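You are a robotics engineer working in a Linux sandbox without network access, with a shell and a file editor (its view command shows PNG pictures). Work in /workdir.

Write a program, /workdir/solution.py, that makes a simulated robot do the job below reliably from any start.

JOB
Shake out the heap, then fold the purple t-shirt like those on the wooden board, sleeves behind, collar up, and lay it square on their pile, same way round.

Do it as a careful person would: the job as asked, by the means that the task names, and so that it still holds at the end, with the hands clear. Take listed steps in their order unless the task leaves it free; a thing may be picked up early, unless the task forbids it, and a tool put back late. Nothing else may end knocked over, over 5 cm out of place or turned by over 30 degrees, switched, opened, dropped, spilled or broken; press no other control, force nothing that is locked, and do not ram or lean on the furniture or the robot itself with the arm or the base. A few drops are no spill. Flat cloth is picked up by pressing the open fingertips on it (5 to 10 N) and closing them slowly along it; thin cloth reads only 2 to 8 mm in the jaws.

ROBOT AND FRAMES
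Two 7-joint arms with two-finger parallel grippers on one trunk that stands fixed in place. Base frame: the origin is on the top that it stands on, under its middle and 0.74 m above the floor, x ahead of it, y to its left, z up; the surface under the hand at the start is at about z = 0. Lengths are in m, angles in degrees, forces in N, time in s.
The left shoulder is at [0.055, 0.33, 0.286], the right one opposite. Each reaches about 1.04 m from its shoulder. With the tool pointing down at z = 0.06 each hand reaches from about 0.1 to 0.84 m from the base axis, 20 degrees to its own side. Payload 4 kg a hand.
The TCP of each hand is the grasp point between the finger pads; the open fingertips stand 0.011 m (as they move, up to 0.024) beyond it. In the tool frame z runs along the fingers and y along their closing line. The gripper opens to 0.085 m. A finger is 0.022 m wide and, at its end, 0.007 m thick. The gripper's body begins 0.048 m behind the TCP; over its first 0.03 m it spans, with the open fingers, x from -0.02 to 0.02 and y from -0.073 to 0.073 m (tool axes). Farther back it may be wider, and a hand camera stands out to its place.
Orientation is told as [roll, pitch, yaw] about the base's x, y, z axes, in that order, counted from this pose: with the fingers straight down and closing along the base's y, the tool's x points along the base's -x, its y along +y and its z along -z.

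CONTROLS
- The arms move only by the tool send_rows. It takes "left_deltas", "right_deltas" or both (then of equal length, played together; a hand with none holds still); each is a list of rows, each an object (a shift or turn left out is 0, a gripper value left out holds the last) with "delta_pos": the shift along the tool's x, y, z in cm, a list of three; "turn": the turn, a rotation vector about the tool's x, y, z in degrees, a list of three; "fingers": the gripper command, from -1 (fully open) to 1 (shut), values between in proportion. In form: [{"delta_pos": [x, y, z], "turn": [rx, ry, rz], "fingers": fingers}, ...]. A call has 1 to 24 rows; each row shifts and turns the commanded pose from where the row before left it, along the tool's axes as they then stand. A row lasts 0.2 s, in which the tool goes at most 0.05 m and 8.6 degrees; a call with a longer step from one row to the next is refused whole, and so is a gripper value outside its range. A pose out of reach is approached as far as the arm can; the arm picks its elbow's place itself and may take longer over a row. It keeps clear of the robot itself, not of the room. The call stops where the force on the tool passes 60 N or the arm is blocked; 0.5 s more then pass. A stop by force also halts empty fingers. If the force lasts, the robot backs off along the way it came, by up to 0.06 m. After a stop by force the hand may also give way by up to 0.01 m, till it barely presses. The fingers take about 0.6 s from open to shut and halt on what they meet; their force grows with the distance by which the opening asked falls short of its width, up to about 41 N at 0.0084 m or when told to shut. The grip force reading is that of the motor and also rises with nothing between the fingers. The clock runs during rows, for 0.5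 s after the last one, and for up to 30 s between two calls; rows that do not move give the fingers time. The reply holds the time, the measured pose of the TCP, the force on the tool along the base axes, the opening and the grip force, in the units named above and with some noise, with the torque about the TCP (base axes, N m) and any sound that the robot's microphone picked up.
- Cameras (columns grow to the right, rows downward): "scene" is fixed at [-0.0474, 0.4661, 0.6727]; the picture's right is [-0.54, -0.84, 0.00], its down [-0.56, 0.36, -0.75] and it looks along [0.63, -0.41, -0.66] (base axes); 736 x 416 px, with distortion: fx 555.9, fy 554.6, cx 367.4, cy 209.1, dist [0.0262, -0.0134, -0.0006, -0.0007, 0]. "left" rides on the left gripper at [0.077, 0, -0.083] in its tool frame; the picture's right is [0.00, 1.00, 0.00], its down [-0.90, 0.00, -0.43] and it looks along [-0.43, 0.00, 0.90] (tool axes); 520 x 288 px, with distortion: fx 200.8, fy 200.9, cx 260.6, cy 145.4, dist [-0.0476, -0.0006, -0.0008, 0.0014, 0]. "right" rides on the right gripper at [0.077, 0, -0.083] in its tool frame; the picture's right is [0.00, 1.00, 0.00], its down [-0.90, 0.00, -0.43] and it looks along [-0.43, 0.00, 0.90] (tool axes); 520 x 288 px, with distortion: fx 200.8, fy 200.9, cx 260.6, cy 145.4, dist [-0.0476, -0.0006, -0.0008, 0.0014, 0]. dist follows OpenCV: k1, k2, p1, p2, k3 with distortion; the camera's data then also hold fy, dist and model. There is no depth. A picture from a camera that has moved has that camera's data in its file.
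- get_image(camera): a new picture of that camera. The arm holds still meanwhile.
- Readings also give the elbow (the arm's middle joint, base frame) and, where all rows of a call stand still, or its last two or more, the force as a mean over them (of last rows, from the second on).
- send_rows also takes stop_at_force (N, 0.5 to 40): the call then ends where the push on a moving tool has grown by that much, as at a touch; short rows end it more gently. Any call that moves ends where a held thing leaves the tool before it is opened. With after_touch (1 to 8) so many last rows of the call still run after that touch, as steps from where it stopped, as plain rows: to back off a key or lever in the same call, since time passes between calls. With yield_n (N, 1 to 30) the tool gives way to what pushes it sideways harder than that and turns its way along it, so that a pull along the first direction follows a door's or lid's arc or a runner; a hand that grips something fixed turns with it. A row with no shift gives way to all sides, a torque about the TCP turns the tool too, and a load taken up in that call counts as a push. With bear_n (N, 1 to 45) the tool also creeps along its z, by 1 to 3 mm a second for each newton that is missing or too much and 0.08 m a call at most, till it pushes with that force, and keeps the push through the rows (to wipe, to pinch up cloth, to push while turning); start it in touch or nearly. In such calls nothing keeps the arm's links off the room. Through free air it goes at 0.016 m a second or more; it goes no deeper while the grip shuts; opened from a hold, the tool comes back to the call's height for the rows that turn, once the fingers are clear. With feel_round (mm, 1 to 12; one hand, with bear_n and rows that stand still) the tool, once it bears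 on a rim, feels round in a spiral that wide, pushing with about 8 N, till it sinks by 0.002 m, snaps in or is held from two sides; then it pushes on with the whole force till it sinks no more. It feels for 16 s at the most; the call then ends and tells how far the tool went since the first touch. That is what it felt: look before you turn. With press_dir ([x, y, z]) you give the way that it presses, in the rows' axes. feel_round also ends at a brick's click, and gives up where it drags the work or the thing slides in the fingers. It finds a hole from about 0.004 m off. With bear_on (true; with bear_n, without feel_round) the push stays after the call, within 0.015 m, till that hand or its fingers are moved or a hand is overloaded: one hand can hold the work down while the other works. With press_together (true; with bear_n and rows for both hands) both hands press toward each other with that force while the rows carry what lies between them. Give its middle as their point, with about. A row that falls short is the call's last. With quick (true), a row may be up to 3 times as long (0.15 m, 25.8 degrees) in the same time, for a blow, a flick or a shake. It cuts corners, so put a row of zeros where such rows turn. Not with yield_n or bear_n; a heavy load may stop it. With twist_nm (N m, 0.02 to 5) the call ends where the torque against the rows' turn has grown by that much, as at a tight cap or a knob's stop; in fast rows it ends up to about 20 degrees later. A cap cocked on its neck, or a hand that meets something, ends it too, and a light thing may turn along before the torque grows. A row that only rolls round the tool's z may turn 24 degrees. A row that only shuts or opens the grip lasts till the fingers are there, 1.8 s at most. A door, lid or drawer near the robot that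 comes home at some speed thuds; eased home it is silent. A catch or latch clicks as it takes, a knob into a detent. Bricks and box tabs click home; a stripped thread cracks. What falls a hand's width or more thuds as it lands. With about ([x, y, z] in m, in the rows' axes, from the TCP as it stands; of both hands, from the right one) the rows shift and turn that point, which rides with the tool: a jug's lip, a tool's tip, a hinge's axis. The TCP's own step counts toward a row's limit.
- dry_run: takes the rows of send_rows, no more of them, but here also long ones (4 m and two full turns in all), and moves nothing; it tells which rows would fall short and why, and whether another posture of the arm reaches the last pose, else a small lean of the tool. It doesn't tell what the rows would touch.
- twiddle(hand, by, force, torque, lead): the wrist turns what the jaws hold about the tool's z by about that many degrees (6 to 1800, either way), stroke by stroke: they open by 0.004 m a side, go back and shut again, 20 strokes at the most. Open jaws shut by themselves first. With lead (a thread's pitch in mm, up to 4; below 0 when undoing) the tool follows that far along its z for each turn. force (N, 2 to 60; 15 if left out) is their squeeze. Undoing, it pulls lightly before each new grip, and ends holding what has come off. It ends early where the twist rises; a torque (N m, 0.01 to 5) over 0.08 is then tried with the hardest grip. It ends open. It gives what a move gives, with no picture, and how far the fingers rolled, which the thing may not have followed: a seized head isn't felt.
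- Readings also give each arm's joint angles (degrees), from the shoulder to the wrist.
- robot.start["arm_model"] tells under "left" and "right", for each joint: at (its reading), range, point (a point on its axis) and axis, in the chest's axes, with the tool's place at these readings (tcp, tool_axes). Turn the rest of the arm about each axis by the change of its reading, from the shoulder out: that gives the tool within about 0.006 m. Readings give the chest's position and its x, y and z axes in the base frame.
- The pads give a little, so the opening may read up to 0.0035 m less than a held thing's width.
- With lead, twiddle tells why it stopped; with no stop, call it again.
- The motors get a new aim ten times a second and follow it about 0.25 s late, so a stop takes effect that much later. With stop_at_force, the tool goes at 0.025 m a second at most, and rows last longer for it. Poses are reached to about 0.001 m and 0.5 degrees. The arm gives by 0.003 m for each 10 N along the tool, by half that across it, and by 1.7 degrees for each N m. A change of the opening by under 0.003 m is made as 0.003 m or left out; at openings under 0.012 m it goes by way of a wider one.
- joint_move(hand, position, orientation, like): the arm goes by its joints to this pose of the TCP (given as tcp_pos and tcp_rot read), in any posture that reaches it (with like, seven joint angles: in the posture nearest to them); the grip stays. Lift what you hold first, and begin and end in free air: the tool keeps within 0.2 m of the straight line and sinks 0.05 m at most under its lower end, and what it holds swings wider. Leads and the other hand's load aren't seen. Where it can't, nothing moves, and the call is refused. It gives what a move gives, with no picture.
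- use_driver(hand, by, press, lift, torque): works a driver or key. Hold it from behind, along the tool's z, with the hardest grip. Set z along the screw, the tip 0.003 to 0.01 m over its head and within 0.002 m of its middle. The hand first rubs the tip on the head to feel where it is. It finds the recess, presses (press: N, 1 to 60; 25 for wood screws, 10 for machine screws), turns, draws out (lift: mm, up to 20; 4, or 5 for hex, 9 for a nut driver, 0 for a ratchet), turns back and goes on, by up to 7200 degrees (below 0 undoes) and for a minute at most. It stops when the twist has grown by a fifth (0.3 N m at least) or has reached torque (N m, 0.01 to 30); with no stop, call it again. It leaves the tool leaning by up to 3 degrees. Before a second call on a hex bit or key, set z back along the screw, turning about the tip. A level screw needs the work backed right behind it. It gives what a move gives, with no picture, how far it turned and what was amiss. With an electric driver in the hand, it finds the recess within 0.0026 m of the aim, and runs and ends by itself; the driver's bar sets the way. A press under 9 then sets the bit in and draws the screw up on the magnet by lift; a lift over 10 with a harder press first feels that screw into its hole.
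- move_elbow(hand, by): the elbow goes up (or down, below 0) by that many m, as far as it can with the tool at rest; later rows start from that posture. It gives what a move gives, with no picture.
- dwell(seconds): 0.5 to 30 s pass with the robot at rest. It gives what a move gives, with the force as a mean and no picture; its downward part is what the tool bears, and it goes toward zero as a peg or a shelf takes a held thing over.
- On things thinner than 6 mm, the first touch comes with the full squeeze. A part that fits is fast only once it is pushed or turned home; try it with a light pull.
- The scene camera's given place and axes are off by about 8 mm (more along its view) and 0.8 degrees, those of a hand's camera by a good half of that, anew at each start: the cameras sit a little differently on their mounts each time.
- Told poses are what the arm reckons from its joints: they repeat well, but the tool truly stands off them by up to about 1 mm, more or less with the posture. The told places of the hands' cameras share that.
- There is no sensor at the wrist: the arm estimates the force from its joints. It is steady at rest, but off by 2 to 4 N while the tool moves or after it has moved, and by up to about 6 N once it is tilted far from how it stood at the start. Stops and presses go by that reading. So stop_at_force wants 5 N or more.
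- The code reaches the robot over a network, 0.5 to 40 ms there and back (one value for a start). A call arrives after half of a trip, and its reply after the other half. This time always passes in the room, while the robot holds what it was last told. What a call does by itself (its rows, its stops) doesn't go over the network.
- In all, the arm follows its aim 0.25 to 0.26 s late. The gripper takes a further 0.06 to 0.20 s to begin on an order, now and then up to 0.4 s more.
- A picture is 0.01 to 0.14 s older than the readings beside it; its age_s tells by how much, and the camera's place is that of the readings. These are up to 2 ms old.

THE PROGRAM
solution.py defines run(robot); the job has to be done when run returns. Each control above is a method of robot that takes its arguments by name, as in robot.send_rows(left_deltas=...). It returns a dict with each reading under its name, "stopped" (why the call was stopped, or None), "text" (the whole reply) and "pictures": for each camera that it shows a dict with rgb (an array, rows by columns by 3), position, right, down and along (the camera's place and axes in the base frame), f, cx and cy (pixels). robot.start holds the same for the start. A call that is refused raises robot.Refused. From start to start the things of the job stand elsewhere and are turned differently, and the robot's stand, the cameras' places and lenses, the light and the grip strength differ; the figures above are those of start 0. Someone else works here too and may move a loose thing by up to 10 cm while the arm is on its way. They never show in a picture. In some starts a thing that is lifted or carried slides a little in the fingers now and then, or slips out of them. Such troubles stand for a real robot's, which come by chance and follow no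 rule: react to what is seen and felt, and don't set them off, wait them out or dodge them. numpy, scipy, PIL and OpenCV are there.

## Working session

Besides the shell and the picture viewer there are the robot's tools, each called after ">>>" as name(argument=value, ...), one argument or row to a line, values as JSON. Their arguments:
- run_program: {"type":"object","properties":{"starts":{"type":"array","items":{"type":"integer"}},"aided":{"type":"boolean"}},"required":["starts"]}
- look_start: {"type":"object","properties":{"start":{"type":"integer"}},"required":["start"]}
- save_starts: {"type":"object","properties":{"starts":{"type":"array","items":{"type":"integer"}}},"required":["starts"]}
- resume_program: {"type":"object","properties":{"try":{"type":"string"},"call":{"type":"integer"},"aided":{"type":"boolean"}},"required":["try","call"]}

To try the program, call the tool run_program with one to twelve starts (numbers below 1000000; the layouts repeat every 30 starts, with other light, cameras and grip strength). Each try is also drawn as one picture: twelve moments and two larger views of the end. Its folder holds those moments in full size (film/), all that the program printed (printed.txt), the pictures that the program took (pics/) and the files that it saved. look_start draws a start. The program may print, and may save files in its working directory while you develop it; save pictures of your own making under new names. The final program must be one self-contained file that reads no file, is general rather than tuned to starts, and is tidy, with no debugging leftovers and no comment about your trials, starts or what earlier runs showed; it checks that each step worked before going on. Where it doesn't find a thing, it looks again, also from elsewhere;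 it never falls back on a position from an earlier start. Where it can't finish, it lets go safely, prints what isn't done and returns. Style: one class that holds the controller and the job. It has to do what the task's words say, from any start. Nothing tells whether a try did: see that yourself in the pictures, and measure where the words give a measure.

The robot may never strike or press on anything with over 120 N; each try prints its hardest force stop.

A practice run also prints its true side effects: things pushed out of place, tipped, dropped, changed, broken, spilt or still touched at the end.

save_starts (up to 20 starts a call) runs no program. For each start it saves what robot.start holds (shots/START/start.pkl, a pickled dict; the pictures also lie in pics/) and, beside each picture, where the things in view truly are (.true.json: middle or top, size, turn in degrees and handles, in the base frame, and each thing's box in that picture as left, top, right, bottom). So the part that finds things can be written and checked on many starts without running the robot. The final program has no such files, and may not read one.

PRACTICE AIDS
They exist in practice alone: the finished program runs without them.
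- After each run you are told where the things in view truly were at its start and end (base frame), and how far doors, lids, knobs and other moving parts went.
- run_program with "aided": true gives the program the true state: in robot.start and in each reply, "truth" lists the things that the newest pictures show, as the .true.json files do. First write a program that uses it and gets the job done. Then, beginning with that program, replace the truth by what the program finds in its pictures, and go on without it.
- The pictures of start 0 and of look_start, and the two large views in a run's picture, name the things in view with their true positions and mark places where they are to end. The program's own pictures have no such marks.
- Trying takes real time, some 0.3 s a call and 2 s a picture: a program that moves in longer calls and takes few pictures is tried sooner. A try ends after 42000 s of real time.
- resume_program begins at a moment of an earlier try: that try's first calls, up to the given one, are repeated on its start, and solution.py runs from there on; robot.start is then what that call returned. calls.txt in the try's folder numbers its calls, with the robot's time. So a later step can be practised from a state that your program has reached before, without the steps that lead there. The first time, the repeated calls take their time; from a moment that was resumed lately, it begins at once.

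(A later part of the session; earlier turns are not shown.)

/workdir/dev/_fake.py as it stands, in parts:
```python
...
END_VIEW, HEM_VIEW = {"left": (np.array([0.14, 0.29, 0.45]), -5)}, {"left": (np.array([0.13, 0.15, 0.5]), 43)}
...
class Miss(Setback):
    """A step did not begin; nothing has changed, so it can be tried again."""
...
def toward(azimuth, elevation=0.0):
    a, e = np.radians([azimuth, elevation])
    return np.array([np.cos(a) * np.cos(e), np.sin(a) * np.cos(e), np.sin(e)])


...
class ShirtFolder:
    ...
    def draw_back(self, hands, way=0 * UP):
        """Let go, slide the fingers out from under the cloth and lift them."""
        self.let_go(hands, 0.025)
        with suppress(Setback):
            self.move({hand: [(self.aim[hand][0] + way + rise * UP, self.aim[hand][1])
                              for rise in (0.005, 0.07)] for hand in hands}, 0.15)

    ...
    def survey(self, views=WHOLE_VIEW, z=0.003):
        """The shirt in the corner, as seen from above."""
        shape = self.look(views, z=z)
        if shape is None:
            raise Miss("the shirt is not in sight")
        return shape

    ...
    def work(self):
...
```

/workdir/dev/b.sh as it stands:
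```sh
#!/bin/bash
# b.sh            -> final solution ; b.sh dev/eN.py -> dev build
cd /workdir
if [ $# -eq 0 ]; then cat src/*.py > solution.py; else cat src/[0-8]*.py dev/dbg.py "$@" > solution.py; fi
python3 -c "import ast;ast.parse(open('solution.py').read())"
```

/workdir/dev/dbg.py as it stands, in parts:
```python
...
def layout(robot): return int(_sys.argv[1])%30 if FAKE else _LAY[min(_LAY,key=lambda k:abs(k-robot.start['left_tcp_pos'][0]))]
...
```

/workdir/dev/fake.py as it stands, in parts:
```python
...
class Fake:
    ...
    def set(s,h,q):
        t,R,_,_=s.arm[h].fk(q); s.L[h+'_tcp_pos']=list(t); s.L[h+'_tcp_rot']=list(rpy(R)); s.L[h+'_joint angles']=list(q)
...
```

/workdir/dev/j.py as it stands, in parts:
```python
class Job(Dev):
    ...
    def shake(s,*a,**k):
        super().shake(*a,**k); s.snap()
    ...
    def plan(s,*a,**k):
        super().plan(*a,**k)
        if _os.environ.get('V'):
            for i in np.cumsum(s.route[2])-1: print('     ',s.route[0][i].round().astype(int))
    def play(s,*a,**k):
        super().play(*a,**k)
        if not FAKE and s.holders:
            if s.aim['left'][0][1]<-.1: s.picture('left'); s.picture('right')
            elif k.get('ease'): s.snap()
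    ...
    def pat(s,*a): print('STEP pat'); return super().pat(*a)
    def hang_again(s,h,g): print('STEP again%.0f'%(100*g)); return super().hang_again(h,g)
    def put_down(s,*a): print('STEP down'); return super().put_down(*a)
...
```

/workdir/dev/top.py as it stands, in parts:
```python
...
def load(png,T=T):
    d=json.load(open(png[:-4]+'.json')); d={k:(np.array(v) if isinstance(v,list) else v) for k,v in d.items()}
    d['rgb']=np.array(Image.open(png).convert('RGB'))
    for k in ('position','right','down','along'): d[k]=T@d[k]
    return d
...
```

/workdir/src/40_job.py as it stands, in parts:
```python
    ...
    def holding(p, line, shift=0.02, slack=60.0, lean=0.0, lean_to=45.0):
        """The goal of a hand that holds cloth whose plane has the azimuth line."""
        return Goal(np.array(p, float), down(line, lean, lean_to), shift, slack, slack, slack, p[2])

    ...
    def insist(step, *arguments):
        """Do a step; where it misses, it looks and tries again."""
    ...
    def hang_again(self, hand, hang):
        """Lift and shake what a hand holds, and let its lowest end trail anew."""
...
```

```bash
cd /workdir && cat src/40_job.py src/90_run.py dev/dbg.py
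```

```text
    # ---------------------------------------------------------------- handling

    def lane(self, x, z):
        """A place on the line along the left wall on which the shirt is folded."""
        return np.array([x, min(self.walls[1] - 0.285, 0.31), z])

    def behind(self):
        """The middle of the table's free part behind the robot."""
        return np.array([-0.04, self.walls[1] - 0.96, 0])

    @staticmethod
    def holding(p, line, shift=0.02, slack=60.0, lean=0.0, lean_to=45.0):
        """The goal of a hand that holds cloth whose plane has the azimuth line."""
        return Goal(np.array(p, float), down(line, lean, lean_to), shift, slack, slack, slack, p[2])

    def spread(self, ahead, span, z, shift=0.012):
        """The goals of both hands as they hold the shirt across the corner, as wide as there is room."""
        far, middle = (at(self.walls - 0.08, 0) @ toward(a) for a in (45, 135))
        ahead = min(ahead, far - 0.13)
        lefts = np.clip(np.clip(0.8 * middle, -0.05, 0.04) + np.array([span, -span]) / 2,
                        middle - far + ahead, middle + far - ahead)
        return {hand: self.holding(ahead * toward(45) + left * toward(135) + z * UP, 135, shift, 45,
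                                   np.interp(z, [0.3, 0.7], [0, 50])) for hand, left in zip(HANDS, lefts)}

    def along_lane(self, span, path):
        """The stages that take an edge, held across the lane, through places (x, z, tolerance)."""
        return [{hand: self.holding(self.lane(x, z) + side * span / 2 * Y, 90, shift, 30 + 30 * z, 70 * z, 0)
                 for hand, side in zip(HANDS, (1, -1))} for x, z, shift in path]

    @staticmethod
    def waiting(place, camera_side):
        """The goal of an empty hand that waits."""
        return Goal(np.array(place), down(camera_side), 0.04, 45, 25, 25, free=True)

    def step_aside(self, hand):
        """Take an empty hand out of the corner."""
        self.go({**{h: self.keep(h) for h in self.holders}, hand: self.waiting(*ASIDE[hand])}, flips=("left",))

    def look(self, views, **options):
        """The shape in the pictures of hands, each taken from a place with the picture's top toward
        an azimuth, and so that the fingers leave free what lies below."""
        goals = {hand: self.keep(hand) for hand in self.holders}
        for hand, (place, top) in views.items():
            pose = looking(place, place - UP - 0.15 * toward(top), toward(top))
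            goals[hand] = Goal(*pose, 0.025, 20, 10, 7, free=True)
        self.go(goals, openings=dict.fromkeys(views, FULL_OPENING))
        for hand in self.stopped & set(views):
            self.settle(hand)
        return self.shape([self.picture(hand) for hand in views], **options)

    def survey(self, views=WHOLE_VIEW, z=0.003):
        """The shirt in the corner, as seen from above."""
        shape = self.look(views, z=z)
        if shape is None:
            raise Miss("the shirt is not in sight")
        return shape

    def take(self, spots, then, shape=None, opening=0.05, spin=10.0):
        """Pinch the cloth at spots (for each hand a place and the azimuth of the pinched ridge), with
        the route planned on through the stages that follow. Spots on a shape get a second, close
        look; the height of those above the table is felt."""
        kept = {hand: self.keep(hand) for hand in self.holders}
        stages = [{**kept, **{hand: Goal(p + rise * UP, down(ridge), 0.001, spin, 1, 15 + spin, free=free)
                              for hand, (p, ridge) in spots.items()}}
                  for rise, free in ((0.09, True), (0.03, False), (0.0, False))]
        self.plan(stages + then, tuple(spots))
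        places = {hand: p for hand, (p, _) in spots.items()}
        if shape:
            self.play(1, openings=dict.fromkeys(spots, FULL_OPENING))
            places = {hand: self.seen_close(hand, p, shape) for hand, p in places.items()}
        self.play(1 if shape else 2, openings=dict.fromkeys(spots, opening))
        self.skip()
        self.pinch({hand: (self.feel(hand, opening) if p[2] > 0.001 else p) - self.deeper * UP
                    for hand, p in places.items()}, opening)
        if not all(self.holds(hand, 2 * THINNEST) for hand in spots):
            self.deeper = min(self.deeper + 0.0015, 0.004)
            self.draw_back(spots)
            raise Miss("a pinch caught no cloth")
        self.holders, self.deeper = self.holders | set(spots), 0.0

    @staticmethod
    def insist(step, *arguments):
        """Do a step; where it misses, it looks and tries again."""
        for _ in range(2):
            try:
                return step(*arguments)
            except Miss as miss:
                print("Trying again:", miss)
        return step(*arguments)

    @staticmethod
    def by_side(spots):
        """Two spots dealt out to the hands."""
        return dict(zip(HANDS, sorted(spots, key=lambda spot: spot[0] @ toward(-60))))

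    # ---------------------------------------------------------------- shaking out

    def fetch(self, shape):
        """Take the shirt with the left hand from behind the mast into the corner."""
        if shape is None:
            raise Setback("the shirt is nowhere in sight")
        tip, way = self.find_tip(shape, toward(135))
        spot = tip - 0.045 * way
        self.step_aside("left")
        lift = [{"left": self.holding(p, 0, 0.03, 90, lean, 270)} for p, lean in (
            (spot + 0.25 * UP, 30), ((-0.26, min(spot[1], -0.2), 0.7), 80), ((-0.26, -0.03, 0.72), 80))]
        self.take({"left": (spot, 0)}, lift, spin=30)
        self.play(speed=0.2, ease=0.4)
        self.put_down()

    def find_shirt(self):
        """The shirt in the corner as the right hand sees it; if it lies elsewhere, it is fetched first."""
        shape = self.look(WHOLE_VIEW)
        if shape is None or shape.cells.mean(0) @ toward(45) < 0.06:
            self.fetch(self.look_behind(self.behind(), z=PILE_TOP + 0.02) or shape)
            shape = self.survey()
        self.step_aside("left")
        middle = np.clip(shape.cells.mean(0)[:2], 0.04, self.walls - 0.15)
        return self.survey({"right": (at(middle, 0.55), 80)})

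    def trail(self, hand, hang):
        """The stages in which a hand shakes what hangs so far below it and draws it across the corner."""
        line = {"left": 0, "right": 103}[hand]
        return [{hand: self.holding((x, y, hang + rise), line, 0.013, 60,
                                    np.interp(hang + rise, [0.3, 0.58, 0.85], [0, 55, 80]), line)}
                for x, y, rise in ((0.15, 0.26, 0.095), (0.13, 0.34, 0.125), (0.05, 0.33, 0.05),
                                   (0.2, 0.28, -0.03), (0.33, 0.21, -0.11), (0.41, 0.16, -0.18))]

    def hang_by_tip(self, side):
        """Lift the shirt by a tip, shake it, and draw it so that its lowest end trails on the table."""
        shape = self.find_shirt()
        tip, way = self.find_tip(shape, side)
        lift = {"right": self.holding((0.2, 0.26, 0.4), azimuth(way), 0.05, 90)}
        self.take({"right": (at(tip - 0.015 * way, 0), azimuth(way))}, [lift] + self.trail("right", 0.76),
                  shape, 0.06, 10 if side is None else 30)
        self.play(2)
        self.shake(3)
        self.play(speed=0.22, ease=0.4)

    def hang_again(self, hand, hang):
        """Lift and shake what a hand holds, and let its lowest end trail anew."""
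        self.step_aside(OTHER[hand])
        first, *rest = self.trail(hand, hang)
        self.plan([{hand: first[hand]._replace(free=True)}] + rest)
        self.play(1, speed=0.22)
        self.shake(3)
        self.play(speed=0.22, ease=0.4)

    def spread_by_end(self, way, height, lay):
        """Take the trailing end with the left hand, shake the shirt out between both hands and lay it."""
        shape = self.survey(END_VIEW)
        tip, way = self.find_tip(shape, way)
        if np.linalg.norm(tip - self.aim["right"][0]) < 0.44:
            raise Miss("no far end of the shirt trails on the table")
        lift = [self.spread(0.26, 0.54, 0.4, 0.04), self.spread(0.25, 0.59, height + 0.015),
                self.spread(0.175, 0.59, height - 0.015)]
        self.take({"left": (at(tip - 0.014 * way, 0), azimuth(way))}, lift + lay, shape, spin=20)
        self.by_end = True
        self.play(2)
        self.shake(2)
        self.play(speed=0.22, ease=0.4)
        self.let_go(["left"])

    def shake_out(self):
        """From a heap to the shirt laid down by both sleeves, its hem in the open.

        Hung by a sleeve, the far corner of the hem is lowest; hung by these two, the other sleeve.
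        """
        side = min(self.walls[1] - 0.08, 0.5)
        by_corner = [self.spread(0.15, 0.6, 0.58)] + [
            {"left": self.holding((x, side, z), line, 0.02, 60, 30, line - 90),
             "right": self.holding((right_x, side - span, right_z), line, 0.03, 60, 30, line - 90)}
            for x, z, right_x, span, right_z, line in ((0.08, 0.5, 0.38, 0.42, 0.52, 125),
                                                       (0.25, 0.37, 0.41, 0.45, 0.44, 110),
                                                       (self.walls[0] - 0.12, 0.16, 0.42, 0.42, 0.36, 95))]
        room = np.clip(0.7 * (self.walls.sum() - 0.98), 0, 0.05)
        by_sleeves = [self.spread(ahead + room, span, z) for ahead, span, z in (
            (0.19, 0.58, 0.55), (0.28, 0.58, 0.44), (0.37, 0.55, 0.33), (0.46, 0.45, 0.21), (0.52, 0.4, 0.1))]
        tip_side, self.tip_side = self.tip_side, toward(self.random.uniform(0, 360))
        self.insist(self.hang_by_tip, tip_side)
        try:
            self.spread_by_end(toward(155), 0.64, by_corner)
        except Miss as miss:
            print("Drawing the shirt lower:", miss)
            self.insist(self.hang_again, "right", 0.67)
            self.insist(self.spread_by_end, toward(155), 0.64, by_corner)
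        self.insist(self.spread_by_end, toward(190), 0.66, by_sleeves)
        if not self.find_hem(self.survey(HEM_VIEW)):
            raise Setback("the hem does not lie open")
        self.let_go(["right"])
        self.tip_side = toward(-20)

    # ---------------------------------------------------------------- folding

    def lay_by_hem(self):
        """Hang the shirt by its hem and lay it face up, its ends tucked so that it fits on the table."""
        shape, wall = self.survey(HEM_VIEW), self.walls[0]
        corners = self.find_hem(shape)
        if corners is None:
            raise Miss("the hem does not lie open")
        spots = self.by_side([(at(p - 0.02 * way, 0), azimuth(way) + 90) for p, way in corners])
        span = np.clip(np.linalg.norm(spots["left"][0] - spots["right"][0]), 0.425, 0.44)
        lay = self.along_lane(span, [
            (0.23, 0.745, 0.015), (0.16, 0.715, 0.015), (wall - 0.2, 0.7, 0.015), (wall - 0.12, 0.635, 0.01),
            (wall - 0.04, 0.55, 0.005), (wall - 0.04, 0.505, 0.003), (wall - 0.12, 0.465, 0.003),
            (wall - 0.27, 0.33, 0.003), (0.1, 0.685 - wall, 0.012), (0.11, 0.075, 0.014)])
        self.take(spots, [self.spread(0.26, 0.9 * span, 0.4, 0.04)] + lay, shape, spin=30)
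        self.tip_side = toward(135)
        self.play(2)
        self.shake(2)
        self.play(4, speed=0.17, ease=0.4)
        self.play(speed=0.2, ease=0.4)
        self.draw_back(HANDS)
        self.by_end = False

    def fold_in_half(self):
        """Lift the shirt along a line below its print, so that the lower part hangs behind, and lay it."""
        wall = self.walls[0]
        shape = self.survey({"left": (self.lane(wall - 0.2, 0.38), 0)}, 0.004)
        chest = self.find_print(shape, X)
        if chest is None:
            # Opposite this corner of the hem is the sleeve by which the shirt comes out face up.
            self.tip_side = toward(235)
            raise Setback("the shirt's front is not on top")
        up = chest[1]
        middle = chest[0] - (FOLDED_LENGTH - PRINT_DEPTH - 0.006) * up
        across = left_of(up)
        ends = np.array([self.edge(shape, middle, way) - 0.028 * way for way in (across, -across)])
        ends += (np.clip(ends[:, 1:2], -0.1, self.walls[1] - 0.06) - ends[:, 1:2]) * across
        span, end = np.linalg.norm(ends[0] - ends[1]), max(wall - 0.43, 0.085)
        if not 0.34 < span < 0.47:
            raise Setback("the shirt does not lie flat")
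        self.take(self.by_side([(p, azimuth(up) + 90) for p in ends]), self.along_lane(span + 0.004, [
            (wall - 0.23, 0.2, 0.01), (wall - 0.24, 0.43, 0.008), (wall - 0.19, 0.45, 0.008),
            (wall - 0.04, 0.41, 0.005), (wall - 0.04, 0.35, 0.003), (wall - 0.075, 0.315, 0.003),
            (wall - 0.085, 0.265, 0.003), (end + 0.06, 0.06, 0.003), (end, 0.02, 0.003)]), None, 0.05, 5)
        self.tip_side = toward(-60)
        self.play(2)
        self.shake(2)
        self.play(speed=0.17, ease=0.4)
        self.draw_back(HANDS, -0.015 * X)

    def look_behind(self, middle, **options):
        """A shape on the pile's side of the table, as the right hand sees it from above a place."""
        return self.look({"right": (at(middle + 0.02 * toward(50), 0.56), 230)}, area=PILE_SIDE, **options)

    def find_pile(self):
        """The top shirt of the pile, looked at till all of its outline is in sight."""
        middle = self.behind()
        for step in (-0.1 * Y, 0.15 * X, -0.2 * X, 0.2 * Y):
            shape = self.look_behind(middle, colour=pink, z=PILE_TOP - 0.012)
            if shape is None:
                middle = middle + step
                continue
            pile = self.measure_packet(shape)
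            if shape.plain.mean() > 0.95 and pile.width > 0.25 and pile.length > 0.32:
                return pile
            middle = pile.middle + 0.3 * step
        raise Setback("the pile is not in plain sight")

    def judge(self, faults, complaint):
        """Give up this round if a fault is over its limit, which is 1 at first and grows each time."""
        if np.abs(faults).max() > 1 + 0.12 * self.complaints.count(complaint) ** 2:
            self.complaints.append(complaint)
            raise Setback(complaint)

    def measure_half(self, shape):
        """The packet that the half-folded shirt will give, if that will be neat."""
        chest = self.find_print(shape, X)
        if chest is None:
            raise Setback("the shirt's front is not on top")
        a, b = (self.edge(shape, chest[0] + side * FOLDED_WIDTH / 2 * Y, -X) for side in (1, -1))
        inward = -left_of(unit(a - b))
        up, end = unit(inward + chest[1]), (a + b) / 2
        length = ((shape.line - end) @ up).max()
        left, right = (np.linalg.norm(self.edge(shape, end + 0.04 * up, side * left_of(up)) - end - 0.04 * up)
                       for side in (1, -1))
        self.judge([(length - FOLDED_LENGTH) / 0.014, (azimuth(chest[1]) - azimuth(inward)) / 5.5,
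                    (left - right) / 0.04, (left + right - 0.47) / 0.035], "the half fold is not neat")
        end = chest[0] - ((chest[0] - end) @ up) * up
        return Packet(end + length / 2 * up, up, length, FOLDED_WIDTH)

    @staticmethod
    def ridge(span, middle, line, shift, slack, leans, slope=0.0):
        """The goals of both hands as they hold a side's fold line, the right one at the collar."""
        return {hand: Goal(middle + side * span / 2 * toward(line, slope), down(line, lean, line + 90),
                           shift, slack, slack, slack, min(0.5, middle[2]), False, beyond)
                for hand, side, lean, beyond in zip(HANDS, (-1, 1), leans, (0.025, 0.11))}

    def over_mast(self, span, start, end, up):
        """The stages that lift a ridge at start and take it to above end, where it runs along up.

        The arms stand on both sides of the mast, so the right hand has to pass over its top.
        """
        above, line = end - 0.06 * left_of(up) - 0.03 * up + 0.53 * UP, azimuth(up)
        return [self.ridge(span, *stage) for stage in (
            (start + (0, -0.07, 0.25), 0, 0.01, 25, (0, 0)),
            (start + (0, -0.09, 0.55), 0, 0.03, 60, (-20, 20)),
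            ((0.1, 0.14, 0.66), 30, 0.05, 120, (-45, 60)),
            ((-0.1, 0.07, 0.86), 45, 0.04, 120, (-75, 85)),
            ((-0.21, -0.01, 0.96), 53, 0.03, 120, (-95, 95)),
            ((-0.29, -0.09, 0.98), 50, 0.02, 120, (-100, 100)),
            ((-0.36, -0.17, 0.94), 46, 0.02, 120, (-100, 100)),
            ((-0.35, -0.26, 0.85), 42, 0.03, 120, (-95, 95)),
            ((above + (-0.35, -0.28, 0.82)) / 2, 20 + line / 2, 0.05, 120, (-75, 60)),
            (above, line + 4, 0.035, 80, (-60, 0)))]

    def across_pile(self, span, end, up):
        """The stages that lay a ridge at end, across the pile and back to fold the second side under."""
        axes = frame(UP, up)
        return [self.ridge(span, end + axes @ offset, azimuth(up) + skew, shift, slack, (-slack, 0), slope)
                for offset, skew, slope, shift, slack in PILE_LAY]

    def fold_onto_pile(self):
        """Lift the shirt along one side's fold line, so that this side hangs behind, and lay it."""
        pile = self.find_pile()
        shape = self.survey({"left": (self.lane(self.walls[0] / 2, 0.53), 0)}, 0.005)
        self.go({"right": self.waiting((0.33, 0.08, 0.4), 90)})
        packet = self.measure_half(shape)
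        stations = np.array([0.028, SHIRT_LENGTH - packet.length - 0.035]) - packet.length / 2
        ends = packet.middle + (packet.width / 2 - 0.004) * left_of(packet.up) + stations[:, None] * packet.up
        end = pile.middle + frame(UP, pile.up) @ (stations.mean() + 0.008, packet.width / 2 - 0.034, 0)
        span = np.ptp(stations) - 0.002
        self.take({hand: (p, azimuth(packet.up)) for hand, p in zip(HANDS, ends)},
                  self.over_mast(span, ends.mean(0), end, pile.up) + self.across_pile(span, end, pile.up),
                  None, 0.075, 5)
        self.play(2, speed=0.18, ease=0.4)
        self.play(8, speed=0.18, spin=40, ease=0.6)
        self.play(1, speed=0.15, ease=0.4)
        self.reading = self.robot.dwell(seconds=1)
        self.play(2, speed=0.15, ease=0.4)
        self.play(speed=0.15, ease=0.4)
        self.draw_back(HANDS, 0.03 * left_of(pile.up))
        self.step_aside("left")
        return pile

    def pat(self, pile):
        """Press the bulging folds at the packet's lower corners flat with the fingertips."""
        with suppress(Setback):
            for i, offset in enumerate(((-0.148, 0.095, 0), (-0.07, -0.1, 0), (-0.148, -0.095, 0))):
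                spot = pile.middle + frame(UP, pile.up) @ offset
                self.plan([{"right": Goal(spot + rise * UP, down(215), 0.002, 45, 1.5, 25, 0.0, free)}
                           for rise, free in ((0.1, i == 0), (0.06, False), (0.009, False), (0.09, False))])
                self.play(2, openings={"right": 0.04})
                self.play(1, speed=0.08)
                self.play()

    def inspect(self, pile):
        """Check that the shirt lies on the pile as square and as neat as the one below it."""
        wedge = -0.055 * pile.up
        shape = self.look_behind(pile.middle, z=PILE_TOP + 0.014 - wedge @ pile.middle, slope=wedge)
        chest = shape and self.find_print(shape, pile.up)
        if not chest:
            raise Setback("the shirt does not lie face up on the pile")
        excess = self.reaches(shape.line, pile) - self.reaches(pile.line, pile)
        edges, sides = excess[:, -1], np.median(excess, 1)
        along, across = ((shape.creases - chest[0]) @ frame(UP, pile.up)).T[:2]
        creased = np.count_nonzero((along < 0.13) | (abs(across) > 0.1)) * CELL ** 2
        off_middle = (chest[0] - pile.middle) @ left_of(pile.up) - (sides[2] - sides[3]) / 2
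        self.judge(np.r_[edges / 0.022, (edges[::2] + edges[1::2] - (0.006, 0)) / (0.017, 0.022),
                         np.abs(excess.T - sides).max(0) / (0.019, 0.015, 0.015, 0.015), off_middle / 0.02,
                         np.sqrt(creased) / 0.014, (azimuth(chest[1]) - azimuth(pile.up)) / 6],
                   "the shirt does not lie neatly on the pile")

    def put_down(self):
        """Let go; what a hand still holds is first drawn out on the table, so that its far end shows."""
        held = [hand for hand in HANDS if self.holds(hand)][-1:]
        self.holders = set(held)
        self.let_go([hand for hand in HANDS if hand not in held])
        for hand in held:
            self.tip_side, drawn = toward(155), False
            with suppress(Setback):
                self.insist(self.hang_again, hand, 0.74 if self.by_end else 0.56)
                drawn = True
            low = self.holding((0.41, 0.06, 0.14), azimuth(self.aim[hand][1][:, 0]), 0.03, 90)
            with suppress(Setback):
                self.insist(self.plan, [{hand: low._replace(free=not drawn)}])
                self.play(speed=0.22)
            self.draw_back(held)
        self.by_end = False

    def work(self):
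        for _ in range(ROUNDS):
            try:
                self.shake_out()
                self.insist(self.lay_by_hem)
                self.insist(self.fold_in_half)
                pile = self.insist(self.fold_onto_pile)
                self.pat(pile)
                self.inspect(pile)
                return print("The shirt lies folded on the pile.")
            except Setback as setback:
                print("Starting over:", setback)
                self.put_down()
            if self.reading["time_s"] > PATIENCE:
                break
        print("Not done: the shirt does not lie neatly folded on the pile.")


def run(robot):
    ShirtFolder(robot).work()


# ---- dev harness
FAKE=bool(__import__('os').environ.get('FAKE'))
import time as _time, json as _json, pickle as _pickle
np.set_printoptions(precision=3,suppress=True,linewidth=200)
_ARM={'arm_model': {'left': {'at': [-94.68, -24.51, -62.26, 112.91, -21.89, 79.83, -141.24], 'range': [[-175.0, 175.0], [-126.0, 126.0], [-175.0, 175.0], [2.0, 145.0], [-175.0, 175.0], [-117.0, 117.0], [-175.0, 175.0]], 'point': [[0.06, 0.33, -0.1283], [0.0546, 0.3296, 0.0], [0.0554, 0.2421, 0.1915], [0.0659, 0.1502, 0.3806], [0.2293, 0.2738, 0.3415], [0.3107, 0.339, 0.3228], [0.3108, 0.3389, 0.1553]], 'axis': [[0.0, 0.0, -1.0], [-0.9967, -0.0816, 0.0], [0.0338, -0.4134, 0.9099], [-0.5297, 0.7646, 0.3671], [0.7675, 0.6163, -0.1763], [-0.6261, 0.7798, 0.0002], [0.0001, 0.0003, -1.0]], 'slides': [False, False, False, False, False, False, False], 'tcp': [0.3108, 0.3389, 0.0133], 'tool_axes': [[-1.0, -0.0001, -0.0001], [-0.0001, 1.0, 0.0003], [0.0001, 0.0003, -1.0]]}, 'right': {'at': [51.75, 26.92, 0.88, 74.52, -0.41, 78.53, 129.1], 'range': [[-175.0, 175.0], [-126.0, 126.0], [-175.0, 175.0], [2.0, 145.0], [-175.0, 175.0], [-117.0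, 117.0], [-175.0, 175.0]], 'point': [[0.06, -0.33, -0.1283], [0.0642, -0.3333, 0.0], [0.1282, -0.2625, 0.1876], [0.1822, -0.1837, 0.3752], [0.3061, -0.0211, 0.3338], [0.3715, 0.0595, 0.3127], [0.3714, 0.0597, 0.1453]], 'axis': [[0.0, 0.0, 1.0], [-0.7853, 0.6191, 0.0], [-0.2803, -0.3556, -0.8916], [-0.7768, 0.6297, -0.0069], [-0.6183, -0.7605, 0.1984], [-0.7759, 0.6308, 0.0001], [-0.0002, -0.0004, 1.0]], 'slides': [False, False, False, False, False, False, False], 'tcp': [0.3714, 0.0598, 0.0032], 'tool_axes': [[-1.0, 0.0003, -0.0002], [0.0003, 1.0, 0.0004], [0.0002, 0.0004, -1.0]]}}, 'chest axes': [[1.0, -0.0002, 0.0], [0.0002, 1.0, 0.0], [0.0, 0.0, 1.0]], 'chest position': [0.0, -0.0, 0.286]}
class Rob:
    def __init__(s,r,n0=0):
        s.r=r; s.Refused=r.Refused; s.start=dict(r.start); s.n=n0; s.t0=_time.time(); s.job=None; s.truth=r.start.get('truth'); s.quiet=False
        if 'arm_model' not in s.start or s.start['time_s']>0: s.start.update(_ARM)
    def __getattr__(s,name):
        def f(**kw):
            L=getattr(s.r,name)(**kw); s.n+=1; j=s.job; T=j.to_table if j else np.eye(3)
            if name=='get_image':
                s.truth=L.get('truth') or s.truth; msg=''
                for t in L.get('truth') or []:
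                    if 'own_corners' in t: msg=f"own {(np.array(t['own_corners'])@T.T).round(3).tolist()} neck {(T@t['neck']).round(3)} open {t['lies_open']}\nTRUE "+_json.dumps(dict(c=(np.array(t['corners'])@T.T).round(4).tolist(),m=(T@t['centre']).round(4).tolist(),top=t['top_z']))
                    if 'pink' in t['name']: s.pink=t
                print(f"#{s.n} pic {kw['camera']}",msg); return L
            hs=[h for h in HANDS if h+'_deltas' in kw or kw.get('hand')==h]
            ex=' '.join(l for l in L['text'].split('\n') if 'reach' in l or 'sound' in l or 'heard' in l or 'leant' in l or (':' not in l and l))
            if not s.quiet or ex or L['stopped']: print(f"#{s.n} t{L['time_s']} rt{_time.time()-s.t0:.0f} {name[:4]}",*[f"{h[0]}{T@L[h+'_tcp_pos']} q{np.round(L[h+'_joint angles']).astype(int).tolist()} Fz{L[h+'_wrist_force'][2]} w{L[h+'_grip_width']}" for h in hs],L['stopped'] or '',ex)
            return L
        return f
class Dev(ShirtFolder):
    def __init__(s,robot,walls=None,n0=0):
        s.fixed=walls; r=Rob(robot,n0); super().__init__(r); r.job=s
    def find_corner(s):
        if s.fixed is not None: return turn(45*UP),np.array(s.fixed)
        T,w=super().find_corner(); print('walls',w,azimuth(T[:,0])); return T,w
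    def plan(s,*a,**k):
        t=_time.process_time(); s.tried=[]
        try: return super().plan(*a,**k)
        finally:
            b=min(s.tried,key=lambda r:(max(r[0],r[3]),r[1])); s.flaws=b[2]
            print('  plan flaw %.2f cost %.0f tries %d'%(b[0],b[1],len(s.tried)),f'in {_time.process_time()-t:.1f}s',why(s) if b[0]>.75 else '')
            if b[3]>.67: print('NOTE twisted %.0f'%(b[3]*150))
    def path_terms(s,Q,t):
        r=super().path_terms(Q,t); s.stash=r[1][0],r[0][0]; return r
    def sim(s,h,q,poses):
        q=q[None]
        for p,R in poses:
            for _ in range(2):
                tip,tool,_,J=s.forward(h,q); e=np.hstack([p-tip,np.radians(turn_of(R@tool.transpose(0,2,1)))])
                q=q+np.degrees(np.linalg.pinv(J[0].T)@e[0])
        return q[0]
    def send(s,rows,*a,**k):
        pred={}
        for h,r in rows.items():
            kn=[s.aim[h]]+list(r); pred[h]=s.sim(h,s.joints(h),[(a_[0]+(b[0]-a_[0])*t,turn(turn_of(b[1]@a_[1].T)*t)@a_[1]) for a_,b in zip(kn,kn[1:]) for t in (.25,.5,.75,1)])
        ok=super().send(rows,*a,**k)
        for h in rows:
            d=s.joints(h)-pred[h]
            if np.abs(d).max()>3: print('  ctrl off',h,d.round())
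        return ok
    def refine(s,Q,t,slip=12.):
        r=super().refine(Q,t,slip)
        if slip<12: print('  mended %.2f'%r[2])
        else: s.tried.append((r[2],r[1],s.stash,np.clip(np.abs(r[0][-1,[2,9]]).max()/150,.6,.9)))
        return r
    def true(s):
        t=[t for t in s.robot.truth if 'own_corners' in t][0]
        return np.array(t['own_corners'])@s.to_table.T,s.to_table@t['neck'],s.to_table@t['centre']
V=lambda *a:np.array(a,float)

import sys as _sys, traceback as _tb, os as _os
def run(robot):
    if not _os.environ.get('FAKE'): _sys.stdout=open('log.txt','w',buffering=1)
    try: exp(robot)
    except Exception as e:
        print(''.join(_tb.format_exception(e)[-4:])); _sys.__stdout__.write('ERR %r\n'%e)
_LAY={0.311:0,0.3567:1,0.2557:2,0.2924:3,0.2492:4,0.3289:5,0.4042:6,0.307:7,0.2041:8,0.2354:9,0.2643:10,0.2322:11,0.3621:12,0.2457:13,0.2537:14,0.2822:15,0.2154:16,0.2437:17,0.3123:18,0.2339:19}
def layout(robot): return int(_sys.argv[1])%30 if FAKE else _LAY[min(_LAY,key=lambda k:abs(k-robot.start['left_tcp_pos'][0]))]
_PILES={0:(-.323,-.239,-115),1:(-.23,-.138,-120),2:(-.381,-.341,-141),5:(-.264,-.25,-141),6:(-.229,-.127,-124),7:(-.307,-.239,-128),8:(-.381,-.271,-125),9:(-.398,-.305,-144),10:(-.334,-.318,-122),17:(-.392,-.324,-134),3:(-.413,-.376,-136),20:(-.357,-.358,-145),21:(-.187,-.126,-134),22:(-.361,-.336,-149),23:(-.433,-.341,-120),24:(-.34,-.318,-129),25:(-.234,-.133,-139),26:(-.364,-.288,-132),27:(-.296,-.228,-143),28:(-.353,-.349,-138)}
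def pile_of(L):
    x,y,a=_PILES[L]; return turn(45*UP)@V(x,y,.047),a+135.
def why(c):
    fl,fa=c.flaws; k=fl[2:].argmax()+2; n=(fa.shape[1]-70)//2
    names=['p']*3+['R']*6+['rwall']*19+['lwall']*19+['post']*19+['table']*18+['self']*10+['lim']*7+['nat']*2+['q6']+['floor']*19+['up']+['sing']*3+['q4']
    names=['L'+x for x in names]+['R'+x for x in names]+['arms']*19+['col']*30+['brush']*20+['span','slope','Ltwy','Ltwz','Rtwy','Rtwz']
    o=np.argsort(-np.abs(fa[k]))[:4]; return f'knot {k//3}/{len(fl)//3} '+' '.join(f'{names[i]}{i-names.index(names[i])}:{fa[k,i]:.1f}' for i in o)
```

```bash
cd /workdir && ls shots; python3 - <<'E'
import pickle,glob
for s in sorted(int(p.split('/')[1]) for p in glob.glob('shots/*/start.pkl')):
    d=pickle.load(open(f'shots/{s}/start.pkl','rb')); print(s,d['left_tcp_pos'],d['right_tcp_pos'],round(d['pictures']['left']['f'],3))
E
cat dev/f.sh dev/sum.sh dev/keep.sh dev/fake.py; nproc; free -g
```

```text
0
1
10
11
12
123
13
14
15
16
17
18
19
2
20
21
22
23
24
25
26
27
28
29
3
4
5
6
7
8
9
0 [0.311, 0.3388, 0.2989] [0.3714, 0.0597, 0.2891] 200.8
1 [0.3567, 0.5156, 0.3854] [0.3699, 0.0668, 0.2553] 200.8
2 [0.2557, 0.2768, 0.3526] [0.3734, -0.0463, 0.3255] 200.8
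3 [0.2924, 0.237, 0.3821] [0.3759, 0.0156, 0.3488] 200.8
4 [0.2492, 0.2819, 0.3491] [0.3763, -0.0131, 0.3632] 200.8
5 [0.3289, 0.4941, 0.3853] [0.376, 0.0119, 0.2837] 200.8
6 [0.4042, 0.479, 0.3785] [0.3742, 0.0381, 0.2989] 200.8
7 [0.307, 0.342, 0.3336] [0.3737, 0.0454, 0.2551] 200.8
8 [0.2041, 0.3158, 0.3576] [0.3704, 0.0677, 0.3443] 200.8
9 [0.2354, 0.2936, 0.3102] [0.3729, 0.0489, 0.2821] 200.8
10 [0.2643, 0.3762, 0.2922] [0.3763, -0.0034, 0.3375] 200.8
11 [0.2322, 0.296, 0.3188] [0.376, 0.0006, 0.3124] 200.8
12 [0.3621, 0.5119, 0.3854] [0.3707, 0.0663, 0.3043] 200.8
13 [0.2457, 0.2849, 0.3782] [0.3744, -0.0379, 0.334] 200.8
14 [0.2537, 0.2783, 0.2879] [0.376, 0.0138, 0.3348] 200.8
15 [0.2822, 0.363, 0.3389] [0.3751, 0.0286, 0.3681] 200.8
16 [0.2154, 0.3087, 0.3731] [0.3736, 0.0422, 0.2928] 200.8
17 [0.2437, 0.2866, 0.3009] [0.376, 0.0028, 0.3811] 200.8
18 [0.3123, 0.3372, 0.2913] [0.3759, 0.0218, 0.3279] 200.8
19 [0.2339, 0.2944, 0.3832] [0.3685, 0.0748, 0.341] 200.8
20 [0.297, 0.2312, 0.3643] [0.3768, 0.0184, 0.2855] 200.8
21 [0.4076, 0.4764, 0.3847] [0.3743, 0.04, 0.3059] 200.8
22 [0.2718, 0.2599, 0.2764] [0.376, -0.0023, 0.2816] 200.8
23 [0.2311, 0.2967, 0.2785] [0.3726, 0.0559, 0.3162] 200.8
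24 [0.2735, 0.3695, 0.3107] [0.3763, 0.0171, 0.2815] 200.8
25 [0.3395, 0.5271, 0.3856] [0.3741, 0.0417, 0.3471] 200.8
26 [0.2094, 0.3124, 0.3029] [0.376, 0.0067, 0.3281] 200.8
27 [0.3012, 0.4524, 0.3575] [0.3744, 0.0361, 0.3156] 200.8
28 [0.2848, 0.2465, 0.3617] [0.3727, -0.0497, 0.3208] 200.8
29 [0.2361, 0.2935, 0.3486] [0.3756, -0.0066, 0.3496] 200.8
123 [0.2782, 0.253, 0.3334] [0.3738, -0.0451, 0.288] 200.8
#!/bin/bash
# f.sh L... : fake-run solution.py, summary (flaw/cost of each plan; cheap plans hidden)
export OMP_NUM_THREADS=1 OPENBLAS_NUM_THREADS=1; cd /workdir
one(){ echo "L$1 $(python3 dev/fake.py $1 2>&1 | awk '/^STEP/{printf " |%s",$2} /plan flaw/{if($5>45||$3>.5){printf " %s/%s",$3,$5; if($7>1)printf "x%s",$7; if(NF>9)printf " [%s %s %s]",$11,$12,$13}} /mended/{if($2>.8)printf " m%s",$2} /^(ERR|NOTE|Start|Trying|Trace)/{printf " %s",$0}' | cut -c1-420)"; }
export -f one; printf '%s\n' "$@" | xargs -P2 -I{} bash -c 'one {}'
#!/bin/bash
r=$1; shift; cd /workdir
for s in "$@"; do echo "s$s $(grep -E '^(STEP|Start|Trying|HALF|FINAL|Not|The|Trace)' runs/${r}_start$s/log.txt | sed 's/STEP /|/; s/Trying again:/?/; s/Starting over:/!/; s/; the commanded.*//; s/Not done.*/NOTDONE/; s/The shirt lies.*/DONE/; s/  */ /g' | tr '\n' ' ')"; done
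#!/bin/bash
cd /workdir; for d in runs/$1_start*; do k=keep/$(basename $d); mkdir -p $k; [ -d $k/pics ] || cp -al $d/pics $k/; [ -d $d/pics ] || cp -al $k/pics $d/; done
# kinematics-only stand-in to check motion plans
import sys,pickle; sys.path.insert(0,'/workdir/dev')
from lib import *
class Fake:
    class Refused(Exception): pass
    def __init__(s,i=0,q=None):
        s.start=pickle.load(open(f'/workdir/shots/{i}/start.pkl','rb')); s.L=dict(s.start); s.arm={h:Arm(h) for h in HANDS}
        s.start['truth']=json.load(open(f'/workdir/shots/{i}/pics/000_left.true.json'))['things']
        if q:
            for h in q: s.set(h,np.array(q[h],float))
            s.start.update(s.L)
        s.cmd={h:(np.array(s.L[h+'_tcp_pos']),Rm(*s.L[h+'_tcp_rot'])) for h in HANDS}
    def set(s,h,q):
        t,R,_,_=s.arm[h].fk(q); s.L[h+'_tcp_pos']=list(t); s.L[h+'_tcp_rot']=list(rpy(R)); s.L[h+'_joint angles']=list(q)
    def send_rows(s,left_deltas=None,right_deltas=None,**kw):
        s.L=dict(s.L); s.L['text']=''
        for h,rows in (('left',left_deltas),('right',right_deltas)):
            if not rows: continue
            p,R=s.cmd[h]; q=s.L[h+'_joint angles']
            for r in rows:
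                k=3 if kw.get('quick') else 1
                assert np.linalg.norm(r['delta_pos'])<=5*k and np.linalg.norm(r['turn'])<=8.6*k,r
                p=p+R@np.array(r['delta_pos'])/100; R=R@Rot.from_rotvec(np.radians(r['turn'])).as_matrix()
                q,ok=s.arm[h].ik(p,R,q)
                if not ok: s.L['text']='out of reach'; p,R=s.arm[h].fk(q)[:2]; break
            s.cmd[h]=(p,R); s.set(h,q)
        s.L['time_s']=round(s.L['time_s']+.5+.2*len(left_deltas or right_deltas),1)
        return s.L
    def joint_move(s,hand,position,orientation,like=None):
        q,ok=s.arm[hand].ik(np.array(position),Rm(*orientation),like,200)
        s.L=dict(s.L); s.set(hand,q); s.cmd[hand]=s.arm[hand].fk(q)[:2]; return s.L
    def move_elbow(s,**k): return s.L
    def dwell(s,seconds): return s.L
    def get_image(s,camera): return s.start
if __name__=='__main__':
    import os; os.environ['FAKE']='1'
    g={}; exec(open(os.environ.get('SOL','/workdir/solution.py')).read(),g); g['run'](Fake(int(sys.argv[1]),eval(sys.argv[2]) if len(sys.argv)>2 else None))
2
               total        used        free      shared  buff/cache   available
Mem:               3           0           3           0           0           3
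Swap:              0           0           0
```

```bash
cd /workdir && python3 - <<'E'
import pickle,re
d={}
for s in range(30):
    p=pickle.load(open(f'shots/{s}/start.pkl','rb'))['left_tcp_pos']; d[tuple(p)]=s
t=open('dev/dbg.py').read()
t=re.sub(r"_LAY=\{.*\}\n","_LAY="+repr(d).replace(' ','')+"\n",t,1)
t=t.replace("abs(k-robot.start['left_tcp_pos'][0])","np.linalg.norm(np.subtract(k,robot.start['left_tcp_pos']))")
open('dev/dbg.py','w').write(t)
E
cat > dev/e25.py <<'E'


FORCE={21:'F',24:'F',3:'F',8:'F',26:'H',5:'H',13:'H',27:'TM',2:'T',10:'M'}
class Job(Job):
    def forced(s,k):
        if not hasattr(s,'todo'): s.todo=set(FORCE.get(layout(s.robot),''))
        if k in s.todo: s.todo.discard(k); print('STEP FORCED'+k); return True
    def lee(s,c): return 999 if s.forced('M' if 'half' in c else 'F') else 1
    def shake_out(s):
        if s.reading['time_s']>560: raise TimeoutError
        super().shake_out()
    def spread_by_end(s,w,*a):
        if w[1]>0 and s.forced('T'): s.survey(END_VIEW); raise Miss('forced')
        return super().spread_by_end(w,*a)
    def find_hem(s,sh): return None if s.forced('H') else super().find_hem(sh)
def exp(robot):
    try: Job(robot).work()
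    except TimeoutError: print('Not done: time')
E
dev/b.sh dev/j.py dev/e25.py && time dev/f.sh 26 27 2 10
```

```text
L26  |tip |diag 0.43/64 |ab 0.17/82 |FORCEDH Starting over: the hem does not lie open |down |again74 |tip |diag 0.44/72 |ab 0.15/76 |hem 0.51/212x3 |turn 0.41/147x4 |carry 0.59/577x4 |pat |look |fetch 0.19/94 |down |again56 |tip 0.58/9x2 |again67 |down |again74
L27  |tip |FORCEDT |again67 |diag 0.40/62 |ab 0.21/68 |hem 0.48/283x5 |turn 0.22/80 |carry 0.73/755x8 |pat |look |fetch |down |again56 0.59/78 1.15/200x14 [6/7 Lp2:4.0 Lp0:-4.0] Trying again: there is no room for a move 1.16/199x14 [6/7 Lp2:4.1 Lp0:-4.0] Trying again: there is no room for a move 1.15/199x14 [6/7 Lp2:4.0 Lp0:-4.0] |tip |again67 |down |again74
L10  |tip |diag 0.42/68 |ab 0.18/54 |hem 0.59/341x5 |turn 0.54/18 0.29/91 |carry 0.50/589x2 |pat 0.48/71x2 |look |fetch 0.27/94 |down |again56 |tip |again67 |down |again74
L2  |tip |FORCEDT |again67 |diag 0.47/79 |ab 0.22/70 |hem 0.74/366x7 |turn 0.47/265 |carry 0.63/27x2 0.52/808x4 0.30/48 |pat |look |fetch 0.19/98 |down |again56 |tip |again67 |down |again74<stdin>:6: DeprecationWarning: 'count' is passed as positional argument

real	3m30.986s
user	6m21.815s
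sys	0m3.349s
```

```bash
cd /workdir && export OMP_NUM_THREADS=1 && V=1 python3 dev/fake.py 27 2>&1 | sed -n '/STEP fetch/,/STEP tip/p' | cut -c1-200
```

```text
STEP fetch
  plan flaw 0.25 cost 13 tries 1 in 0.6s 
      [ 82 -33 -38  95 -28  89 -40  61 -36 -37  99 -27  80  78]
#82 t204.5 rt74 send l[-0.335  0.012  0.463] q[82, -33, -38, 95, -28, 89, -40] Fz0.0 w0.0851 r[-0.034 -0.196  0.457] q[61, -36, -37, 99, -27, 80, 78] Fz0.0 w0.0851  
TAKE {'left': ([-0.175, -0.239, 0.047], 0)}
  plan flaw 0.08 cost 23 tries 1 in 2.0s 
      [135  36  -7  85  15  61  77  53 -44 -12 103  -9  77  79]
      [138  41  -5  89  19  53  72  53 -44 -12 103  -9  77  79]
      [138  44  -4  90  19  49  71  53 -44 -11 103  -8  77  79]
      [135  11  -6  98  16  47  70  53 -44 -11 103  -8  77  79]
      [137 -12 -10  79  14  45  61  53 -44 -11 103  -8  77  79]
      [137 -28 -14  75  12  72  60  53 -44 -11 103  -8  77  79]
#83 t208.4 rt76 send l[-0.18  -0.239  0.1  ] q[139, 41, -3, 89, 18, 53, 73] Fz0.0 w0.0851 r[ 0.144 -0.029  0.52 ] q[53, -44, -12, 103, -8, 77, 79] Fz0.0 w0.0851  
#84 t211.1 rt76 send l[-0.18  -0.239  0.073] q[139, 43, -3, 90, 18, 49, 72] Fz0.0 w0.0851  
#85 t214.2 rt77 send l[-0.211 -0.222  0.475] q[137, -4, -6, 95, 13, 45, 68] Fz0.0 w0.0851 r[ 0.149 -0.027  0.52 ] q[53, -44, -11, 103, -8, 77, 79] Fz0.0 w0.0851  
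#86 t217.3 rt77 send l[-0.261 -0.015  0.731] q[139, -28, -14, 75, 13, 72, 59] Fz0.0 w0.0851 r[ 0.149 -0.027  0.519] q[53, -44, -11, 103, -8, 77, 79] Fz0.0 w0.0851  
STEP down
#87 t218.4 rt77 send r[ 0.149 -0.027  0.52 ] q[53, -44, -11, 103, -8, 77, 79] Fz0.0 w0.0851  
STEP again56
  plan flaw 0.17 cost 9 tries 1 in 0.6s 
      [138 -25 -15  70  13  78  58  70 -32 -42  93 -38  99  69]
#88 t220.5 rt77 send l[-0.261 -0.017  0.733] q[138, -25, -15, 70, 13, 78, 58] Fz0.0 w0.0851 r[ 0.013 -0.361  0.457] q[70, -32, -42, 93, -38, 99, 69] Fz0.0 w0.0851  
  plan flaw 0.59 cost 78 tries 1 in 1.1s 
      [106 -29   4  87  53  84 110  62 -32 -36  93 -33  82  73]
      [102 -33   4  85  57  88 114  62 -32 -36  93 -33  82  73]
      [101 -36  -1  88  48 100 114  62 -32 -36  93 -33  82  73]
      [116 -28  28  94  43  78 125  62 -32 -36  93 -33  82  73]
      [138 -27  61 104  44  43 138  62 -32 -36  93 -33  82  73]
      [152 -32  83 111  53  19 138  62 -32 -36  93 -33  82  73]
#89 t225.2 rt79 send l[0.13  0.258 0.668] q[106, -29, 5, 87, 53, 84, 110] Fz0.0 w0.0851 r[-0.067 -0.221  0.499] q[61, -32, -36, 93, -33, 82, 73] Fz0.0 w0.0851  
#90 t228.7 rt79 send l[0.108 0.334 0.694] q[104, -33, 4, 85, 58, 89, 113] Fz0.0 w0.0851 r[-0.067 -0.222  0.498] q[61, -32, -36, 93, -33, 82, 73] Fz0.0 w0.0851  
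#91 t232.2 rt79 send l[0.365 0.183 0.407] q[152, -32, 83, 111, 54, 20, 137] Fz0.0 w0.0851 r[-0.067 -0.222  0.497] q[61, -32, -37, 93, -33, 82, 73] Fz0.0 w0.0851  
  plan flaw 1.15 cost 200 tries 14 in 4.0s knot 6/7 Lp2:4.0 Lp0:-4.0 Lp1:3.2 Llim0:2.2
Trying again: there is no room for a move
  plan flaw 1.16 cost 199 tries 14 in 4.0s knot 6/7 Lp2:4.1 Lp0:-4.0 Lp1:3.2 Llim0:2.2
Trying again: there is no room for a move
  plan flaw 1.15 cost 199 tries 14 in 3.8s knot 6/7 Lp2:4.0 Lp0:-4.0 Lp1:3.2 Llim0:2.3
#92 t233.3 rt91 send l[0.365 0.183 0.407] q[152, -32, 83, 111, 54, 20, 137] Fz0.0 w0.0851  
#93 t234.4 rt91 send l[0.365 0.183 0.477] q[152, -34, 72, 101, 48, 34, 143] Fz0.0 w0.0851  
STEP tip
```

```bash
cd /workdir && cat dev/ed.py && python3 - <<'E'
exec(open('dev/ed.py').read())
t=open('src/40_job.py').read()
t=t.replace('''    def hang_again(self, hand, hang):
''','''    def hang_again(self, hand, hang, *then):
''').replace('''        self.plan([{hand: first[hand]._replace(free=True)}] + rest)
''','''        self.plan([{hand: first[hand]._replace(free=True)}, *rest, *then])
''')
a=t.index("            self.tip_side, drawn = toward(155), False"); b=t.index("            self.draw_back(held)")
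t=t[:a]+'''            self.tip_side, low = toward(155), self.holding((0.41, 0.06, 0.14), 50, 0.03, 90)
            try:
                self.insist(self.hang_again, hand, 0.74 if self.by_end else 0.56, {hand: low})
            except Setback:
                with suppress(Setback):
                    self.insist(self.go, {hand: low._replace(free=True)})
'''+t[b:]
t=t.replace('''        self.plan([{hand: first[hand]._replace(free=True)}, *rest, *then])
        self.play(1, speed=0.22)
        self.shake(3)
        self.play(speed=0.22, ease=0.4)
''','''        self.plan([{hand: first[hand]._replace(free=True)}, *rest, *then])
        self.play(1, speed=0.22)
        self.shake(3)
        self.play(speed=0.22, ease=0.4)
''')
open('src/40_job.py','w').write(t)
t=open('dev/j.py').read()
t=t.replace("def hang_again(s,h,g): print('STEP again%.0f'%(100*g)); return super().hang_again(h,g)","def hang_again(s,h,g,*a): print('STEP again%.0f'%(100*g)); return super().hang_again(h,g,*a)")
open('dev/j.py','w').write(t)
E
dev/b.sh dev/j.py dev/e25.py && time dev/f.sh 27 3 21 24
```

```text
def sub(f,a,b,n=1):
    s=open(f).read(); assert a in s,(f,a); open(f,'w').write(s.replace(a,b,n))
def cut(f,start,end,new):
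    s=open(f).read(); i=s.index(start); j=s.index(end,i) if end else len(s); open(f,'w').write(s[:i]+new+s[j:])
H,P,M,S,J,D='src/00_head.py','src/10_plan.py','src/20_move.py','src/30_see.py','src/40_job.py','dev/j.py'
L3  |tip |diag 0.44/72 |ab 0.22/78 |hem 0.42/246x2 |turn 0.47/160 |carry 0.42/602x2 |pat 0.32/48 |look |fetch 0.50/179 |down |again56 |tip |again67 |down |again74
L27  |tip |FORCEDT |again67 |diag 0.40/62 |ab 0.21/68 |hem 0.48/283x5 |turn 0.22/80 |carry 0.73/755x8 |pat |look |fetch |down |again56 0.19/57 |tip |again67 |down |again74
L21  |tip 0.53/14 |diag 0.41/60 |ab 0.16/47 |hem 0.69/482x5 |turn 0.21/89 |carry 0.73/716x6 |pat 0.30/53 |look |fetch 0.54/170x2 |down |again56 |tip 0.53/15 |again67 |down |again74
L24  |tip |diag 0.42/59 |ab 0.18/61 |hem 1.97/444x14 [35/64 Rp0:6.9 Rp1:1.8] Trying again: there is no room for a move |hem 0.60/220 |turn 0.37/106 |carry 0.43/590x2 |pat 0.31/46 |look |fetch 0.22/94 |down |again56 |tip |again67 |down |again74
real	3m35.773s
user	6m3.541s
sys	0m3.661s
```

```bash
cd /workdir && cp -r src old/src_ctx13a
```

```text
(no output)
```

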